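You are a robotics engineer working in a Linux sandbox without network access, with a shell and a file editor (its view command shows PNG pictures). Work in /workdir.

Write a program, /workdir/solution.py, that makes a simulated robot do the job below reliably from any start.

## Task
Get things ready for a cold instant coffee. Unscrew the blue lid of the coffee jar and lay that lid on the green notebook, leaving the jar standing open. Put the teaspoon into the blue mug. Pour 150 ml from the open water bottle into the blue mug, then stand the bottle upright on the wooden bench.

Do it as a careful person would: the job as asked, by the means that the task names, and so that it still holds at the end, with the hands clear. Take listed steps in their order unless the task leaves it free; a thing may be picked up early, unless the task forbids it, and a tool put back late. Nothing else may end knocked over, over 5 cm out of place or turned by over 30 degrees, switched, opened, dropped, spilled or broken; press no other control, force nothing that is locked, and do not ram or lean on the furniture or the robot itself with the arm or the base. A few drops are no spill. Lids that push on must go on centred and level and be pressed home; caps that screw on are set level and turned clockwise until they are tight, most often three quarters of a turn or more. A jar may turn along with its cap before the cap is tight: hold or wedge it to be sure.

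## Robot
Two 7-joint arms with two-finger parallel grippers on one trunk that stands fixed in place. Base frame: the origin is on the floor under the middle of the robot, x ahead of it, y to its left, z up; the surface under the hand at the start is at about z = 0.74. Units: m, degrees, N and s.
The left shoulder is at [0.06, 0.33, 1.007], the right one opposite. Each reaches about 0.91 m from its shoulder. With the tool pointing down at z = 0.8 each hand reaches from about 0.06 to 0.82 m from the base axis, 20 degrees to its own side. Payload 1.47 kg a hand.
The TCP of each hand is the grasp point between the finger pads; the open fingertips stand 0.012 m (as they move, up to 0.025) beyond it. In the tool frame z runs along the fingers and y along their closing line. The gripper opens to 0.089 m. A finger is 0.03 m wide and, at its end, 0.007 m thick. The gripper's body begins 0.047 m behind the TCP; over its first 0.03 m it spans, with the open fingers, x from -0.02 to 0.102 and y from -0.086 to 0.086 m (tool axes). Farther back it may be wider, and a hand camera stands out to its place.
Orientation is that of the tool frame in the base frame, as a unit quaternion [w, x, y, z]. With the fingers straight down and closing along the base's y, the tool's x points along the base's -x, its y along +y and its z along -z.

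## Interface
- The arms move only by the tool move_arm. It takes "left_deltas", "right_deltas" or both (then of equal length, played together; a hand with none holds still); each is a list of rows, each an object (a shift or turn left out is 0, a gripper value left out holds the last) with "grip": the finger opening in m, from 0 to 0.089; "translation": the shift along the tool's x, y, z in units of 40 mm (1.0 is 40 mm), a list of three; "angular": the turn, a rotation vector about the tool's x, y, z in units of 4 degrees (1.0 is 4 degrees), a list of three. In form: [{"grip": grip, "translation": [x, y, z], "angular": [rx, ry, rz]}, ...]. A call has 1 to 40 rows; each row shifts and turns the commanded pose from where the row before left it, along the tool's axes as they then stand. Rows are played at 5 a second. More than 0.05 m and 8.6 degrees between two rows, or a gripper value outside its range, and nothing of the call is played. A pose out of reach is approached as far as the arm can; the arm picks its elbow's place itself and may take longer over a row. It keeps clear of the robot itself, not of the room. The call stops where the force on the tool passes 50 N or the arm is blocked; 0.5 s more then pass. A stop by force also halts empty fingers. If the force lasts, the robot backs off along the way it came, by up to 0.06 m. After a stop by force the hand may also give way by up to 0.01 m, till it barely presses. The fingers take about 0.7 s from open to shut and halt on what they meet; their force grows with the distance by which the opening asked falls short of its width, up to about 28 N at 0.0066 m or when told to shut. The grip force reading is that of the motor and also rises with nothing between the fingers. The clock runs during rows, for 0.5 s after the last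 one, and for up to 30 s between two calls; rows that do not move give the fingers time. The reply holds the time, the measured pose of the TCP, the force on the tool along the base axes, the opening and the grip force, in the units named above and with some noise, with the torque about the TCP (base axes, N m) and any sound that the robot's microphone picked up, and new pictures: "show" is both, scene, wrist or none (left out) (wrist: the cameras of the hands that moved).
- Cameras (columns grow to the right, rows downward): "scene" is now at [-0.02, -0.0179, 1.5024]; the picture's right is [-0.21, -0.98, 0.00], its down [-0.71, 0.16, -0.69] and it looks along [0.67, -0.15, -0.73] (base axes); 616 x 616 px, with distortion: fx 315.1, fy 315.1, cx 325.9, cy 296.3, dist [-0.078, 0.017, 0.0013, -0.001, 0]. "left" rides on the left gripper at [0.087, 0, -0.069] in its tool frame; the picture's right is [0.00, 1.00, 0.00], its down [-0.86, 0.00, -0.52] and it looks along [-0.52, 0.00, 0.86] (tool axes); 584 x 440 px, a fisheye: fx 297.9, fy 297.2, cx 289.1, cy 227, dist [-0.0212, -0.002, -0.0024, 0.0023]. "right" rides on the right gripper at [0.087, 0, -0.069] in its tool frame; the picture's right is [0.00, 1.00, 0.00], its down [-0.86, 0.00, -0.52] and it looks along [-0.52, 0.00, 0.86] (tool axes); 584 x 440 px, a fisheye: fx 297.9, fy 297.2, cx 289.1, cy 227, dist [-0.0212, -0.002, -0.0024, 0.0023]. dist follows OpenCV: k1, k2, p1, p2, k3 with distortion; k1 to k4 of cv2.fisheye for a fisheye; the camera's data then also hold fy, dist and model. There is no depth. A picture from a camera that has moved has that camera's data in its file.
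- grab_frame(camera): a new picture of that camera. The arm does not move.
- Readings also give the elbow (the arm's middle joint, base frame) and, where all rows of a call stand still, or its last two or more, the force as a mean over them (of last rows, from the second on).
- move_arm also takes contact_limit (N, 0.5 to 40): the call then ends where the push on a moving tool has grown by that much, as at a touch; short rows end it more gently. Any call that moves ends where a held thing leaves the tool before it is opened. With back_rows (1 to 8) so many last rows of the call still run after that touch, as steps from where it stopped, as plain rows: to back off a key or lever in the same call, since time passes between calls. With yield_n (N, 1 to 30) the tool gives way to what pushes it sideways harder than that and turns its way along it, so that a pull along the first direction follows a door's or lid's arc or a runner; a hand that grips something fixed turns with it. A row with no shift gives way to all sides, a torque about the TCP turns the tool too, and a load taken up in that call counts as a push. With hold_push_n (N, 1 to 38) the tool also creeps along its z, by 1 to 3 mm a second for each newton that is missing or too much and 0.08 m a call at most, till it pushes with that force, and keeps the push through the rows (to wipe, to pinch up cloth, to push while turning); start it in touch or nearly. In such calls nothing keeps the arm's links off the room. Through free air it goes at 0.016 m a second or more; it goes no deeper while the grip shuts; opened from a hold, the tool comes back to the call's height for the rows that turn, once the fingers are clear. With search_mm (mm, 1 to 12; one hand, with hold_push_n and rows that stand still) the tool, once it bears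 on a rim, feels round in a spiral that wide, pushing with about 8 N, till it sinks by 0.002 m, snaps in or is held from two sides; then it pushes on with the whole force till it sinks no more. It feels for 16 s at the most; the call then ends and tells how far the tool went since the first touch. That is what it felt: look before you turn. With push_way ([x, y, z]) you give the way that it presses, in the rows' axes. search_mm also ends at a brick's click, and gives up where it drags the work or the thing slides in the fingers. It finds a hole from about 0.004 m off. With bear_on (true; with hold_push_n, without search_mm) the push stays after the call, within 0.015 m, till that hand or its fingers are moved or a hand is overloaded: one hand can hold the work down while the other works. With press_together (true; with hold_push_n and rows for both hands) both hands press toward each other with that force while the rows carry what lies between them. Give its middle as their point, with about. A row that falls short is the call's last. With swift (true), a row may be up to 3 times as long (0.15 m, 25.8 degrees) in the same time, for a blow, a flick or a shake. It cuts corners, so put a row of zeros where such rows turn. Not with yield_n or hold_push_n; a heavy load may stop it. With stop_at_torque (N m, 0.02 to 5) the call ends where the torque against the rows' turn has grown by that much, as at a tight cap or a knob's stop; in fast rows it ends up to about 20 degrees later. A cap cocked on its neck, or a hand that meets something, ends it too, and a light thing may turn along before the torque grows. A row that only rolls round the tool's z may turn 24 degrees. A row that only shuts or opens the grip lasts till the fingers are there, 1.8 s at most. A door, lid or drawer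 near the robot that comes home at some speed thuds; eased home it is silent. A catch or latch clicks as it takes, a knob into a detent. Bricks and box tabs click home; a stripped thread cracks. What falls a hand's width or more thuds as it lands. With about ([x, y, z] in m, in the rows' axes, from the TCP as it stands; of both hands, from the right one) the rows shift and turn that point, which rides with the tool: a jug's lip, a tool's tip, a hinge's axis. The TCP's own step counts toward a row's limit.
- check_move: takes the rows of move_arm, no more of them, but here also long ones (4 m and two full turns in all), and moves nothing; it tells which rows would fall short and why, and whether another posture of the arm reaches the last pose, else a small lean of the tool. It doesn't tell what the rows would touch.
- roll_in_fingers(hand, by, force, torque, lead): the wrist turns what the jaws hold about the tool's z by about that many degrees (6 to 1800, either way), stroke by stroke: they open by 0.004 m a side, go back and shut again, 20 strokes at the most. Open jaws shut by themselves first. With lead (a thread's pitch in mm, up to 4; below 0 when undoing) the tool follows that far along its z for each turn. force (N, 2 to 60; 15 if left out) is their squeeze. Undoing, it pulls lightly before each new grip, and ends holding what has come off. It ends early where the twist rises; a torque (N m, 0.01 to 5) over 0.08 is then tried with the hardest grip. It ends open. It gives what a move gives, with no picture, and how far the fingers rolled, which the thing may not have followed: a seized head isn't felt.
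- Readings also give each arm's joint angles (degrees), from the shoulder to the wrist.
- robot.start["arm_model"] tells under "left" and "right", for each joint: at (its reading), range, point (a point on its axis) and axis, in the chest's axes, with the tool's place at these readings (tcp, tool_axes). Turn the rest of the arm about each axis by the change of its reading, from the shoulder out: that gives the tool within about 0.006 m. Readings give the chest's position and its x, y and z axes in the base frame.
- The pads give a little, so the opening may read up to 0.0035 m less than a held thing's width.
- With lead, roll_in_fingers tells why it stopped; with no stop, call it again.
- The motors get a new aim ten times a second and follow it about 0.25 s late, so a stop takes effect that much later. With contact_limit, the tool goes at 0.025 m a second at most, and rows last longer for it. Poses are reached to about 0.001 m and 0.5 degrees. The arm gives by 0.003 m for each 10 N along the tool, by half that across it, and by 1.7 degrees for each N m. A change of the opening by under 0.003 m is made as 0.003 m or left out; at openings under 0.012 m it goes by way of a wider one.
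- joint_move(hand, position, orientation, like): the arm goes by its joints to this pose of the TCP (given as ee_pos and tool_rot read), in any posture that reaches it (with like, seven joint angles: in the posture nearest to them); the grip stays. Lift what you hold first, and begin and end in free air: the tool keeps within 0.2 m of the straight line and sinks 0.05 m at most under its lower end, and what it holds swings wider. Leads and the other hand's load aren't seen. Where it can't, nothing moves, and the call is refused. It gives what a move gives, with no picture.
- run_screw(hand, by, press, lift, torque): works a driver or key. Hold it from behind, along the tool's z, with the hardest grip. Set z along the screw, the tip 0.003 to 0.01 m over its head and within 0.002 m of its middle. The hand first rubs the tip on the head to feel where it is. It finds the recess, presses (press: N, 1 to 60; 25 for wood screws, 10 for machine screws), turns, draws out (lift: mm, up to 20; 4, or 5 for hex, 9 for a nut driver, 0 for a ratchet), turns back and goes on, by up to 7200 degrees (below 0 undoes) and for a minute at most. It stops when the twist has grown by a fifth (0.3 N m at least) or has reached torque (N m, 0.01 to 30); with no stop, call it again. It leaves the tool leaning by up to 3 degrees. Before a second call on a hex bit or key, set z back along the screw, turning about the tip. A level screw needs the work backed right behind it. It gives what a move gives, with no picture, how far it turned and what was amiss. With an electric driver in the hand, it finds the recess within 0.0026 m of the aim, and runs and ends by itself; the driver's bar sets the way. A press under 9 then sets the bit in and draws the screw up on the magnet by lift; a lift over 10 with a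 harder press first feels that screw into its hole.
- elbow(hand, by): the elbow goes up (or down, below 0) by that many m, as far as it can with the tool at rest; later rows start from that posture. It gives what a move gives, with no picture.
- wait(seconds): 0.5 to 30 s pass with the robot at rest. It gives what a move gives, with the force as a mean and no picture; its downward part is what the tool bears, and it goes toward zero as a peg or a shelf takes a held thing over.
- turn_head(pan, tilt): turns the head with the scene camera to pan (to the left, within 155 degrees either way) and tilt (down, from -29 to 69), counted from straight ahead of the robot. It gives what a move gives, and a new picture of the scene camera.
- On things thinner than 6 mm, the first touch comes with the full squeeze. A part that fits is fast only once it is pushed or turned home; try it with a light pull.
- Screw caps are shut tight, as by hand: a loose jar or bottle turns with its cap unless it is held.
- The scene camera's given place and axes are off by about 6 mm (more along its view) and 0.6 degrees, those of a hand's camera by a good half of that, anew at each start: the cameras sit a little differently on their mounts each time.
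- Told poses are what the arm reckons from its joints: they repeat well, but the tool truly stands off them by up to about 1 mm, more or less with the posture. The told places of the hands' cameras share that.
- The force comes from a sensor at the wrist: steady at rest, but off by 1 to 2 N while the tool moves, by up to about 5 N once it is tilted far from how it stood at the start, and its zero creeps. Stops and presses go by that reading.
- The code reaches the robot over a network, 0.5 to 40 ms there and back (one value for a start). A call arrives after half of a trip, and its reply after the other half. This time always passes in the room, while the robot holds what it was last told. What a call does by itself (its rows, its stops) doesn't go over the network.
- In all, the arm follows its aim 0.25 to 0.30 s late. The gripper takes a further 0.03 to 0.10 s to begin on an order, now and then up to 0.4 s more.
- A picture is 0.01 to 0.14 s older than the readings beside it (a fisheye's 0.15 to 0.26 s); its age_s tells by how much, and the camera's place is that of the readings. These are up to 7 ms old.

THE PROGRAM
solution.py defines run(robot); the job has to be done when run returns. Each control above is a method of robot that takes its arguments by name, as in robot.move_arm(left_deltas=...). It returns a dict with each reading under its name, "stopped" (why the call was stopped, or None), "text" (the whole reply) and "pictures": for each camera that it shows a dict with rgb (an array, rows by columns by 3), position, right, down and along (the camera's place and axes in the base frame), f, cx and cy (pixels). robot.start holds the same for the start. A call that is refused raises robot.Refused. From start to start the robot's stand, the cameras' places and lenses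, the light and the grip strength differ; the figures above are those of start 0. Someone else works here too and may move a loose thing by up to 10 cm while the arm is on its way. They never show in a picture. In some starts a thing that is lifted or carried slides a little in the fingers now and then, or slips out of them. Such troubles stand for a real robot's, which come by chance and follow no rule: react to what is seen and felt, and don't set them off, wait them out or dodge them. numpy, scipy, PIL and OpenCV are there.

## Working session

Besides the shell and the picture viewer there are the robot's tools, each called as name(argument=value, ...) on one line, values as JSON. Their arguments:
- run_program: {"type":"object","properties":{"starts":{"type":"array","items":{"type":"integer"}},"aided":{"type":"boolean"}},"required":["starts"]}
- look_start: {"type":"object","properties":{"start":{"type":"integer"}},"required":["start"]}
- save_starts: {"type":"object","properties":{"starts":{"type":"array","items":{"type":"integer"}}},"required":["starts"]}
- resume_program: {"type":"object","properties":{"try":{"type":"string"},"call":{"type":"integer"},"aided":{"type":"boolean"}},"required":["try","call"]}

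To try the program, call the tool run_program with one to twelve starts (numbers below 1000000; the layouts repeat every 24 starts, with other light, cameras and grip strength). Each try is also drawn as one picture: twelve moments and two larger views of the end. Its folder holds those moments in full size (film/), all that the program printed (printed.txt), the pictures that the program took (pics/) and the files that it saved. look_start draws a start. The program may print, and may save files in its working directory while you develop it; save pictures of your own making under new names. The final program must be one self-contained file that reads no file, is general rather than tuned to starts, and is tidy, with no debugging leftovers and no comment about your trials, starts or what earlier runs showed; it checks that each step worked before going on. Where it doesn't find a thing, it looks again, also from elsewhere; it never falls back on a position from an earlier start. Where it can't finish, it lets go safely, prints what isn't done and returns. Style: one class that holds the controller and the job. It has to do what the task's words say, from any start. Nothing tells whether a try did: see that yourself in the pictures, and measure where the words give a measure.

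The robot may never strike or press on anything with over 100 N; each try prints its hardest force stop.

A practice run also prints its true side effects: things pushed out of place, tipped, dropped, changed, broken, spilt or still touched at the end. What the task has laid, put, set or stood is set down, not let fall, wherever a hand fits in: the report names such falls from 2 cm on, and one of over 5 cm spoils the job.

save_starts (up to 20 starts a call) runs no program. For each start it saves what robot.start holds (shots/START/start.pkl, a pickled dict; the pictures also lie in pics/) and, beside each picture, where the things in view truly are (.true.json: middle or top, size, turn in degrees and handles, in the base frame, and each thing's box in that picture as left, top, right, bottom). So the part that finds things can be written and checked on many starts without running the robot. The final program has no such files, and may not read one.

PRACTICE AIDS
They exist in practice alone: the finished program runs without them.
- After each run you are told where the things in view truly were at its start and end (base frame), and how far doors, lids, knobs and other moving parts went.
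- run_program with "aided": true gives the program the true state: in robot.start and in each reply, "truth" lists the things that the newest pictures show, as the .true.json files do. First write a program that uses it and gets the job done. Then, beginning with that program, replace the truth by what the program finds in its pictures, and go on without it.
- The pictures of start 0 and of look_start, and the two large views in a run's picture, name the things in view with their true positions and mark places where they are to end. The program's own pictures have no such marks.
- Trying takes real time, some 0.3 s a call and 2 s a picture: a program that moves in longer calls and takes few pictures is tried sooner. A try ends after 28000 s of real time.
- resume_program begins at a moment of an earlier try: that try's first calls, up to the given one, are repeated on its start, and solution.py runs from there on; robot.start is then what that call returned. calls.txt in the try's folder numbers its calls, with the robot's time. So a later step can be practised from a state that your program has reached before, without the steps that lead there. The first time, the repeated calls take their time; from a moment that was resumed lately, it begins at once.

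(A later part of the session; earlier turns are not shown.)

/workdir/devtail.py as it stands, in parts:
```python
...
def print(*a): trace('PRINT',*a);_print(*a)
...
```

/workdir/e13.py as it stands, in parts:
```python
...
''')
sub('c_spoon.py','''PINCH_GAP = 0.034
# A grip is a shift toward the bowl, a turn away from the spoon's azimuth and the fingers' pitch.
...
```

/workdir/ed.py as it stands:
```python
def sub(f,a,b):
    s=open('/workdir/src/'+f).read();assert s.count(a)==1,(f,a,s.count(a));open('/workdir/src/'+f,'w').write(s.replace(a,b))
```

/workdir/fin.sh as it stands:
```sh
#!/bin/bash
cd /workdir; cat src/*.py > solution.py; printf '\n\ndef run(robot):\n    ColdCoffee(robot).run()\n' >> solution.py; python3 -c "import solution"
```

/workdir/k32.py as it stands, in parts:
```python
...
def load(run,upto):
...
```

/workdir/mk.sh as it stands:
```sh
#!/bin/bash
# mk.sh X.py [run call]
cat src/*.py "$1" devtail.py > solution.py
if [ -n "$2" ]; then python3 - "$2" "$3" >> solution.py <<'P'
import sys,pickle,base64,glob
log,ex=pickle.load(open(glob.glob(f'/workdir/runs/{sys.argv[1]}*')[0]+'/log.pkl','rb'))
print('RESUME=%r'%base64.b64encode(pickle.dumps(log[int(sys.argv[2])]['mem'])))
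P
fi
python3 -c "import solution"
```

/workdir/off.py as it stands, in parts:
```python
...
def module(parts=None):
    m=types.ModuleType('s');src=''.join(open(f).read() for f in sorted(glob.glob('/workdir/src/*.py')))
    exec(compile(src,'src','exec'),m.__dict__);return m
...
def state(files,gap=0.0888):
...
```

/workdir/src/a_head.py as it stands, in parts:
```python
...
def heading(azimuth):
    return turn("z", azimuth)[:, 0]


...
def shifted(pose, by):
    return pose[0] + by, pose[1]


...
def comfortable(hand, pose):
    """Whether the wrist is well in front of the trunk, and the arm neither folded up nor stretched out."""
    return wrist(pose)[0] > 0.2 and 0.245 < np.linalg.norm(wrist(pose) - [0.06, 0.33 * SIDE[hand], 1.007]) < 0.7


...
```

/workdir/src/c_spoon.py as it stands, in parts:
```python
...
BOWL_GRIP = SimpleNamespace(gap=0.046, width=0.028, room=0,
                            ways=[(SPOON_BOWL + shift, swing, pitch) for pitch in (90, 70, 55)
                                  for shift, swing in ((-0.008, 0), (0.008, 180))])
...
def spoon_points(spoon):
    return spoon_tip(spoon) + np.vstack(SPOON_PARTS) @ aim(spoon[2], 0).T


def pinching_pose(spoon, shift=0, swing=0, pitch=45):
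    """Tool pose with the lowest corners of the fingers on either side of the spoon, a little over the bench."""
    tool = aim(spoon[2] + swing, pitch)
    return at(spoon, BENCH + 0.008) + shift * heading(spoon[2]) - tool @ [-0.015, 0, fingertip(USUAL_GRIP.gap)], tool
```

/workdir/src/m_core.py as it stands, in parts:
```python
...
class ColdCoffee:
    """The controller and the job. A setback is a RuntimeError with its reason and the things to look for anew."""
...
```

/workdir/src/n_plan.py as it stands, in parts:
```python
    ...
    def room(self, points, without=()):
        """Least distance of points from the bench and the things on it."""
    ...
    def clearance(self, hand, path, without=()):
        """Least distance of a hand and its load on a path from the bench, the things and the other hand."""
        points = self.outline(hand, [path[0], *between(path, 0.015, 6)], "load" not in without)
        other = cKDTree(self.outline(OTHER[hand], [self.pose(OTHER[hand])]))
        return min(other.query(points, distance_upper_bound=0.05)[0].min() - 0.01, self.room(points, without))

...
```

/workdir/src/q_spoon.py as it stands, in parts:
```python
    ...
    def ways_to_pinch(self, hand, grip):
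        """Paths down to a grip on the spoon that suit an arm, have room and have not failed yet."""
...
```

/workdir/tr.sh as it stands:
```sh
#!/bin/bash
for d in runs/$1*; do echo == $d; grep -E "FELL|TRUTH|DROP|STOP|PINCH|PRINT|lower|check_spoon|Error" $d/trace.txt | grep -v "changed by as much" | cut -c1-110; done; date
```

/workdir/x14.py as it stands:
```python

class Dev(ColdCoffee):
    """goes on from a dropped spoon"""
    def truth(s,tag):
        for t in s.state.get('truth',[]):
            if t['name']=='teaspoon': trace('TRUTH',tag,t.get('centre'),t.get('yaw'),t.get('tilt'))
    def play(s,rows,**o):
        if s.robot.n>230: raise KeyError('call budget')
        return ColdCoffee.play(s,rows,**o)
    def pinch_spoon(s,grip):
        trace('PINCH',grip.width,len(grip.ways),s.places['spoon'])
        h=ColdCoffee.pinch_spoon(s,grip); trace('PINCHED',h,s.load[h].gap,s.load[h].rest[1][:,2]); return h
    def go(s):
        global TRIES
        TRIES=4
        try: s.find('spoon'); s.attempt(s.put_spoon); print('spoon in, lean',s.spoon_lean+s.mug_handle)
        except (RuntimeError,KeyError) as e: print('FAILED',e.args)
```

resume_program(try="047_start0", call=46)

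```text
start 0: the program ran to its end; ended at 363 s after 160 calls; force stops 0; side effects: none; picture: runs/048_start0/film.png
truly, at the start (base frame, m): coffee jar middle [0.34, -0.03, 0.821], turned -90.0 degrees; teaspoon middle [0.33, 0.15, 0.747], turned -90.0 degrees; mug middle [0.35, -0.218, 0.787], turned -90.0 degrees; water bottle middle [0.54, -0.05, 0.846], turned -90.0 degrees; work bench top [0.735, 0.17, 0.74], turned -90.0 degrees; lid middle [0.34, -0.03, 0.893], turned -90.0 degrees; half-built keyboard middle [0.525, 0.24, 0.75], turned -87.0 degrees; letter keycap middle [0.521, 0.311, 0.768], turned -90.0 degrees; letter keycap middle [0.52, 0.33, 0.768], turned -90.0 degrees; letter keycap middle [0.54, 0.317, 0.768], turned -90.0 degrees; letter keycap middle [0.519, 0.349, 0.768], turned -90.0 degrees; letter keycap middle [0.539, 0.336, 0.768], turned -90.0 degrees; letter keycap middle [0.538, 0.355, 0.768], turned -90.0 degrees; red key switch middle [0.642, 0.185, 0.749], turned -96.0 degrees; red key switch middle [0.648, 0.153, 0.749], turned -85.0 degrees; notebook middle [0.58, -0.23, 0.747], turned -90.0 degrees
truly, at the end (base frame, m): coffee jar middle [0.34, -0.03, 0.821], turned -90.0 degrees; teaspoon middle [0.498, -0.093, 0.748], turned 164.0 degrees; mug middle [0.35, -0.218, 0.787], turned -90.0 degrees; water bottle middle [0.54, -0.05, 0.846], turned -90.0 degrees; work bench top [0.735, 0.17, 0.74], turned -90.0 degrees; lid middle [0.34, -0.03, 0.893], turned -90.0 degrees; letter keycap middle [0.521, 0.311, 0.768], turned -90.0 degrees; letter keycap middle [0.52, 0.33, 0.768], turned -90.0 degrees; letter keycap middle [0.519, 0.349, 0.768], turned -90.0 degrees; letter keycap middle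 [0.54, 0.317, 0.768], turned -90.0 degrees; letter keycap middle [0.539, 0.336, 0.768], turned -90.0 degrees; letter keycap middle [0.538, 0.355, 0.768], turned -90.0 degrees; half-built keyboard middle [0.525, 0.24, 0.75], turned -87.0 degrees; notebook middle [0.58, -0.23, 0.747], turned -90.0 degrees; stubby screwdriver middle [0.495, 0.46, 0.756], turned -55.0 degrees; letter keycap middle [0.634, 0.293, 0.749], turned -78.0 degrees
truly, parts that move: right key socket slides from 0 (shut) to 0 (open) mm: -0 at the start, -0 to -0 on the way, -0 at the end; end key socket slides from 0 (shut) to 0 (open) mm: -0 at the start, -0 to -0 on the way, -0 at the end; down key socket slides from 0 (shut) to 0 (open) mm: -0 at the start, -0 to -0 on the way, -0 at the end; up key socket slides from 0 (shut) to 0 (open) mm: -0 at the start, -0 to -0 on the way, -0 at the end; page down key socket slides from 0 (shut) to 0 (open) mm: -0 at the start, -0 to -0 on the way, -0 at the end; left key socket slides from 0 (shut) to 0 (open) mm: -0 at the start, -0 to -0 on the way, -0 at the end; page up key socket slides from 0 (shut) to 0 (open) mm: -0 at the start, -0 to -0 on the way, -0 at the end; enter key socket slides from 0 (shut) to 0 (open) mm: -0 at the start, -0 to -0 on the way, -0 at the end
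Trying again: no hand has a clear way to the spoon.
Trying again: no hand has a clear way to the spoon.
Trying again: no hand has a clear way to the spoon.
FAILED ('no hand has a clear way to the spoon', 'spoon')
```

```bash
cd /workdir && ./tr.sh 048; ./mk.sh x14.py 047_start3 45
```

```text
== runs/048_start0
27 check_spoon True
34 PINCH 0.008 15 [  0.5238  -0.1014 166.8745]
36 PINCH 0.008 24 [  0.5238  -0.1014 166.8745]
38 PINCH 0.028 6 [  0.5238  -0.1014 166.8745]
40 PRINT Trying again: no hand has a clear way to the spoon.
67 check_spoon True
74 PINCH 0.008 15 [  0.5242  -0.1007 166.8076]
76 PINCH 0.008 24 [  0.5242  -0.1007 166.8076]
78 PINCH 0.028 6 [  0.5242  -0.1007 166.8076]
80 PRINT Trying again: no hand has a clear way to the spoon.
107 check_spoon True
114 PINCH 0.008 15 [  0.5225  -0.1016 166.3262]
116 PINCH 0.008 24 [  0.5225  -0.1016 166.3262]
118 PINCH 0.028 6 [  0.5225  -0.1016 166.3262]
120 PRINT Trying again: no hand has a clear way to the spoon.
147 check_spoon True
154 PINCH 0.008 15 [  0.5229  -0.102  166.3808]
156 PINCH 0.008 24 [  0.5229  -0.102  166.3808]
158 PINCH 0.028 6 [  0.5229  -0.102  166.3808]
160 PRINT FAILED ('no hand has a clear way to the spoon', 'spoon')
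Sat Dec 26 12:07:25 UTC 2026
```

resume_program(try="047_start3", call=45)

```text
start 3: the program ran to its end; ended at 301 s after 110 calls; force stops 0; side effects: none; picture: runs/049_start3/film.png
truly, at the start (base frame, m): coffee jar middle [0.34, -0.03, 0.821], turned -90.0 degrees; teaspoon middle [0.33, 0.15, 0.747], turned -90.0 degrees; mug middle [0.35, -0.218, 0.787], turned -90.0 degrees; water bottle middle [0.54, -0.05, 0.846], turned -90.0 degrees; work bench top [0.735, 0.17, 0.74], turned -90.0 degrees; lid middle [0.34, -0.03, 0.893], turned -90.0 degrees; half-built keyboard middle [0.525, 0.24, 0.75], turned -87.0 degrees; letter keycap middle [0.521, 0.311, 0.768], turned -90.0 degrees; letter keycap middle [0.52, 0.33, 0.768], turned -90.0 degrees; letter keycap middle [0.54, 0.317, 0.768], turned -90.0 degrees; notebook middle [0.58, -0.23, 0.747], turned -90.0 degrees; letter keycap middle [0.539, 0.336, 0.768], turned -90.0 degrees; letter keycap middle [0.519, 0.349, 0.768], turned -90.0 degrees
truly, at the end (base frame, m): coffee jar middle [0.34, -0.03, 0.821], turned -90.0 degrees; teaspoon middle [0.366, -0.193, 0.809], turned -160.0 degrees; mug middle [0.35, -0.218, 0.787], turned -90.0 degrees; water bottle middle [0.54, -0.05, 0.846], turned -90.0 degrees; work bench top [0.735, 0.17, 0.74], turned -90.0 degrees; lid middle [0.34, -0.03, 0.893], turned -90.0 degrees; letter keycap middle [0.521, 0.311, 0.768], turned -90.0 degrees; letter keycap middle [0.52, 0.33, 0.768], turned -90.0 degrees; letter keycap middle [0.519, 0.349, 0.768], turned -90.0 degrees; letter keycap middle [0.54, 0.317, 0.768], turned -90.0 degrees; letter keycap middle [0.539, 0.336, 0.768], turned -90.0 degrees; letter keycap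 middle [0.538, 0.355, 0.768], turned -90.0 degrees; half-built keyboard middle [0.525, 0.24, 0.75], turned -87.0 degrees; notebook middle [0.58, -0.23, 0.747], turned -90.0 degrees; stubby screwdriver middle [0.495, 0.46, 0.756], turned -55.0 degrees; red key switch middle [0.638, 0.219, 0.749], turned -118.0 degrees
truly, parts that move: semicolon key socket slides from 0 (shut) to 0 (open) mm: -0 at the start, -0 to -0 on the way, -0 at the end; letter p key socket slides from 0 (shut) to 0 (open) mm: -0 at the start, -0 to -0 on the way, -0 at the end; quote key socket slides from 0 (shut) to 0 (open) mm: -0 at the start, -0 to -0 on the way, -0 at the end; right key socket slides from 0 (shut) to 0 (open) mm: -0 at the start, -0 to -0 on the way, -0 at the end; end key socket slides from 0 (shut) to 0 (open) mm: -0 at the start, -0 to -0 on the way, -0 at the end; page down key socket slides from 0 (shut) to 0 (open) mm: -0 at the start, -0 to -0 on the way, -0 at the end; down key socket slides from 0 (shut) to 0 (open) mm: -0 at the start, -0 to -0 on the way, -0 at the end; up key socket slides from 0 (shut) to 0 (open) mm: -0 at the start, -0 to -0 on the way, -0 at the end
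spoon in, lean 23.0
```

```bash
cd /workdir && ./tr.sh 049
```

```text
== runs/049_start3
27 PINCH 0.008 15 [   0.4807    0.1461 -157.643 ]
29 PINCH 0.008 24 [   0.4807    0.1461 -157.643 ]
31 PINCH 0.028 6 [   0.4807    0.1461 -157.643 ]
38 lower left True [0.4132 0.1176 0.7634]
41 PINCHED left 0.028 [-0.002  -0.0004 -1.    ]
44 lower left True [0.2763 0.1227 0.7653]
66 PINCH 0.008 15 [   0.3351    0.1675 -144.5313]
78 lower left True [0.3406 0.1712 0.7679]
81 PINCHED left 0.007 [-0.579  -0.4177 -0.7003]
97 lower left True [ 0.3511 -0.1981  0.8411]
110 PRINT spoon in, lean 23.000
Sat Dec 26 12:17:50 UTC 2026
```

```bash
cd /workdir && python3 - <<'E'
from ed import sub
sub('c_spoon.py','for pitch in (90, 70, 55)','for pitch in (90, 80, 70, 55)')
E
cat > k45.py <<'E'
from off import *
import itertools
S=module()
log,ex=pickle.load(open('runs/048_start0/log.pkl','rb'))
st=[x for x in log[:40] if 'left_ee_pos' in x][-1]
c=S.ColdCoffee(types.SimpleNamespace(start=dict(st)));vars(c).update(st['mem'])
def options(spoon):
    c.places['spoon']=spoon;r=''
    for g,k in((S.USUAL_GRIP,'U'),(S.HANDLE_GRIP,'H'),(S.BOWL_GRIP,'B')):
        for h in S.HANDS:
            c.state[h+'_finger_gap']=g.gap
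            if next(c.ways_to_pinch(h,g),None): return k
    return '.'
g=S.BOWL_GRIP;sp=c.places['spoon'].copy()
for h in S.HANDS:
    c.state[h+'_finger_gap']=g.gap
    print(h,[(w[1:],S.comfortable(h,p),round(float(c.clearance(h,[S.shifted(p,0.11*S.UP),p],{'spoon','bench'})),4)) for w in g.ways for p in [S.pinching_pose(sp,*w)]])
for az in(-165,165):
  print(az,'bowl y from 0.2 to -0.2')
  for x in(0.5,0.48,0.46,0.44,0.42):
    print(x,''.join(options(np.array([*(np.array([x,y])-0.066*S.heading(az)[:2]),az])) if c.room(S.spoon_points(np.array([*(np.array([x,y])-0.066*S.heading(az)[:2]),az])),{'spoon','bench','notebook'})>-0.004 else ' ' for y in np.arange(0.2,-0.21,-0.02)))
E
python3 k45.py
```

```text
left [((0, 90), np.True_, -0.0197), ((180, 90), np.True_, -0.0021), ((0, 80), np.True_, -0.0079), ((180, 80), np.True_, 0.0043), ((0, 70), np.True_, -0.0215), ((180, 70), np.True_, -0.0027), ((0, 55), np.False_, -0.0317), ((180, 55), np.True_, -0.0276)]
right [((0, 90), np.True_, -0.0197), ((180, 90), np.True_, -0.0021), ((0, 80), np.True_, -0.0079), ((180, 80), np.True_, 0.0043), ((0, 70), np.True_, -0.0215), ((180, 70), np.True_, -0.0027), ((0, 55), np.True_, -0.0317), ((180, 55), np.True_, -0.0276)]
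-165 bowl y from 0.2 to -0.2
0.5 BBBBBBBBBUU    ......
0.48 BBBBBBBBBUB.    .....
0.46 BBBBBBBBBBUB    BBB..
0.44 BBBBBBBBBHUB.   HBBBB
0.42 BBBBBBHHHUU..   HHBBB
165 bowl y from 0.2 to -0.2
0.5 BBBBBBBHUB.    UB....
0.48 BBBBBBBBHB    .UBB...
0.46 BBBBBBBBHB    BBBBB..
0.44 BBBBBBBBHH   .BBBBBBB
0.42 BBBBBBBHHH   .HHHHBBB
```

```bash
cd /workdir && ./mk.sh x14.py 047_start0 46
```

```text
(no output)
```

resume_program(try="047_start0", call=46)

```text
start 0: the program ran to its end; ended at 445 s after 231 calls; force stops 0; side effects: none; picture: runs/050_start0/film.png
truly, at the start (base frame, m): coffee jar middle [0.34, -0.03, 0.821], turned -90.0 degrees; teaspoon middle [0.33, 0.15, 0.747], turned -90.0 degrees; mug middle [0.35, -0.218, 0.787], turned -90.0 degrees; water bottle middle [0.54, -0.05, 0.846], turned -90.0 degrees; work bench top [0.735, 0.17, 0.74], turned -90.0 degrees; lid middle [0.34, -0.03, 0.893], turned -90.0 degrees; half-built keyboard middle [0.525, 0.24, 0.75], turned -87.0 degrees; letter keycap middle [0.521, 0.311, 0.768], turned -90.0 degrees; letter keycap middle [0.52, 0.33, 0.768], turned -90.0 degrees; letter keycap middle [0.54, 0.317, 0.768], turned -90.0 degrees; letter keycap middle [0.519, 0.349, 0.768], turned -90.0 degrees; letter keycap middle [0.539, 0.336, 0.768], turned -90.0 degrees; letter keycap middle [0.538, 0.355, 0.768], turned -90.0 degrees; red key switch middle [0.642, 0.185, 0.749], turned -96.0 degrees; red key switch middle [0.648, 0.153, 0.749], turned -85.0 degrees; notebook middle [0.58, -0.23, 0.747], turned -90.0 degrees
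truly, at the end (base frame, m): coffee jar middle [0.34, -0.03, 0.821], turned -90.0 degrees; teaspoon middle [0.279, 0.068, 0.748], turned -148.0 degrees; mug middle [0.35, -0.218, 0.787], turned -90.0 degrees; water bottle middle [0.54, -0.05, 0.846], turned -90.0 degrees; work bench top [0.735, 0.17, 0.74], turned -90.0 degrees; lid middle [0.34, -0.03, 0.893], turned -90.0 degrees; half-built keyboard middle [0.525, 0.24, 0.75], turned -87.0 degrees; letter keycap middle [0.521, 0.311, 0.768], turned -90.0 degrees; notebook middle [0.58, -0.23, 0.747], turned -90.0 degrees; letter keycap middle [0.52, 0.33, 0.768], turned -90.0 degrees; letter keycap middle [0.54, 0.317, 0.768], turned -90.0 degrees; letter keycap middle [0.519, 0.349, 0.768], turned -90.0 degrees; letter keycap middle [0.539, 0.336, 0.768], turned -90.0 degrees; red key switch middle [0.648, 0.153, 0.749], turned -85.0 degrees; lid middle [0.66, -0.01, 0.746], turned -90.0 degrees; red key switch middle [0.642, 0.185, 0.749], turned -96.0 degrees
truly, parts that move: right key socket slides from 0 (shut) to 0 (open) mm: -0 at the start, -0 to -0 on the way, -0 at the end; end key socket slides from 0 (shut) to 0 (open) mm: -0 at the start, -0 to -0 on the way, -0 at the end; down key socket slides from 0 (shut) to 0 (open) mm: -0 at the start, -0 to -0 on the way, -0 at the end; up key socket slides from 0 (shut) to 0 (open) mm: -0 at the start, -0 to -0 on the way, -0 at the end; page down key socket slides from 0 (shut) to 0 (open) mm: -0 at the start, -0 to -0 on the way, -0 at the end; left key socket slides from 0 (shut) to 0 (open) mm: -0 at the start, -0 to -0 on the way, -0 at the end; page up key socket slides from 0 (shut) to 0 (open) mm: -0 at the start, -0 to -0 on the way, -0 at the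 end; enter key socket slides from 0 (shut) to 0 (open) mm: -0 at the start, -0 to -0 on the way, -0 at the end
Trying again: the spoon has slipped out of the fingers.
Trying again: the spoon has slipped out of the fingers.
FAILED ('call budget',)
```

```bash
cd /workdir && ./tr.sh 050; ./mk.sh x14.py 047_start1 147
```

```text
== runs/050_start0
27 check_spoon True
34 PINCH 0.008 15 [  0.522   -0.0998 166.854 ]
36 PINCH 0.008 24 [  0.522   -0.0998 166.854 ]
38 PINCH 0.028 8 [  0.522   -0.0998 166.854 ]
62 lower left True [ 0.4628 -0.0865  0.7657]
65 STOP stopped in row 5 (left hand): the held thing left the tool; the commanded pose is now the 
67 PRINT Trying again: the spoon has slipped out of the fingers.
95 check_spoon True
102 PINCH 0.008 15 [  0.5222  -0.1011 169.9321]
104 PINCH 0.008 24 [  0.5222  -0.1011 169.9321]
106 PINCH 0.028 8 [  0.5222  -0.1011 169.9321]
142 lower left True [ 0.4618 -0.0901  0.7656]
145 STOP stopped in row 5 (left hand): the held thing left the tool; the commanded pose is now the 
147 PRINT Trying again: the spoon has slipped out of the fingers.
175 check_spoon True
182 PINCH 0.008 15 [  0.52    -0.1081 163.805 ]
184 PINCH 0.008 24 [  0.52    -0.1081 163.805 ]
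186 PINCH 0.028 8 [  0.52    -0.1081 163.805 ]
222 lower left True [ 0.4565 -0.0909  0.7655]
225 PINCHED left 0.028 [ 0.1643 -0.0477 -0.9853]
230 lower left True [0.2449 0.046  0.7673]
231 PRINT FAILED ('call budget',)
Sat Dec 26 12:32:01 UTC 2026
```

resume_program(try="047_start1", call=147)

```text
start 1: the program ran to its end; ended at 487 s after 101 calls; force stops 0; side effects: none; picture: runs/051_start1/film.png
truly, at the start (base frame, m): coffee jar middle [0.34, 0.07, 0.821], turned -90.0 degrees; teaspoon middle [0.33, 0.25, 0.747], turned -90.0 degrees; mug middle [0.35, -0.118, 0.787], turned -90.0 degrees; water bottle middle [0.54, 0.05, 0.846], turned -90.0 degrees; work bench top [0.735, 0.27, 0.74], turned -90.0 degrees; lid middle [0.34, 0.07, 0.893], turned -90.0 degrees; notebook middle [0.58, -0.13, 0.747], turned -90.0 degrees
truly, at the end (base frame, m): coffee jar middle [0.34, 0.07, 0.821], turned -90.0 degrees; teaspoon middle [0.359, -0.091, 0.806], turned -173.0 degrees; mug middle [0.35, -0.118, 0.787], turned -90.0 degrees; water bottle middle [0.54, 0.05, 0.846], turned -90.0 degrees; work bench top [0.735, 0.27, 0.74], turned -90.0 degrees; lid middle [0.34, 0.07, 0.893], turned -90.0 degrees; half-built keyboard middle [0.525, 0.34, 0.75], turned -87.0 degrees; letter keycap middle [0.521, 0.411, 0.768], turned -90.0 degrees; letter keycap middle [0.52, 0.43, 0.768], turned -90.0 degrees; letter keycap middle [0.54, 0.417, 0.768], turned -90.0 degrees; notebook middle [0.58, -0.13, 0.747], turned -90.0 degrees; letter keycap middle [0.519, 0.449, 0.768], turned -90.0 degrees; letter keycap middle [0.539, 0.436, 0.768], turned -90.0 degrees; letter keycap middle [0.538, 0.455, 0.768], turned -90.0 degrees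; red key switch middle [0.642, 0.285, 0.749], turned -96.0 degrees; red key switch middle [0.638, 0.319, 0.749], turned -118.0 degrees
truly, parts that move: slash key socket slides from 0 (shut) to 0 (open) mm: -0 at the start, -0 to -0 on the way, -0 at the end; semicolon key socket slides from 0 (shut) to 0 (open) mm: -0 at the start, -0 to -0 on the way, -0 at the end; left key socket slides from 0 (shut) to 0 (open) mm: -0 at the start, -0 to -0 on the way, -0 at the end; right key socket slides from 0 (shut) to 0 (open) mm: -0 at the start, -0 to -0 on the way, -0 at the end; end key socket slides from 0 (shut) to 0 (open) mm: -0 at the start, -0 to -0 on the way, -0 at the end; down key socket slides from 0 (shut) to 0 (open) mm: -0 at the start, -0 to -0 on the way, -0 at the end; page down key socket slides from 0 (shut) to 0 (open) mm: -0 at the start, -0 to -0 on the way, -0 at the end; up key socket slides from 0 (shut) to 0 (open) mm: -0 at the start, -0 to -0 on the way, -0 at the end
spoon in, lean 20.0
```

```bash
cd /workdir && ./tr.sh 051
```

```text
== runs/051_start1
23 PINCH 0.008 15 [   0.4566    0.2491 -150.2589]
25 PINCH 0.008 24 [   0.4566    0.2491 -150.2589]
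32 lower left True [0.4271 0.23   0.7653]
35 PINCHED left 0.006 [ 0.0044 -0.0009 -1.    ]
38 lower left True [0.3108 0.2203 0.7662]
60 PINCH 0.008 15 [   0.3379    0.2336 -149.7746]
72 lower left True [0.3439 0.2371 0.7683]
75 PINCHED left 0.007 [-0.6054 -0.3592 -0.7102]
91 lower left True [ 0.3543 -0.1009  0.8408]
101 PRINT spoon in, lean 20.000
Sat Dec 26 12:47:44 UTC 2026
```

```bash
cd /workdir && rm -f sps.pkl && ./fin.sh && awk 'length>120' solution.py; python3 -m pyflakes solution.py 2>&1 | head; wc -l solution.py; cp -r src src_052; cp solution.py solution_052.py
```

```text
python3.13: No module named pyflakes
1286 solution.py
```

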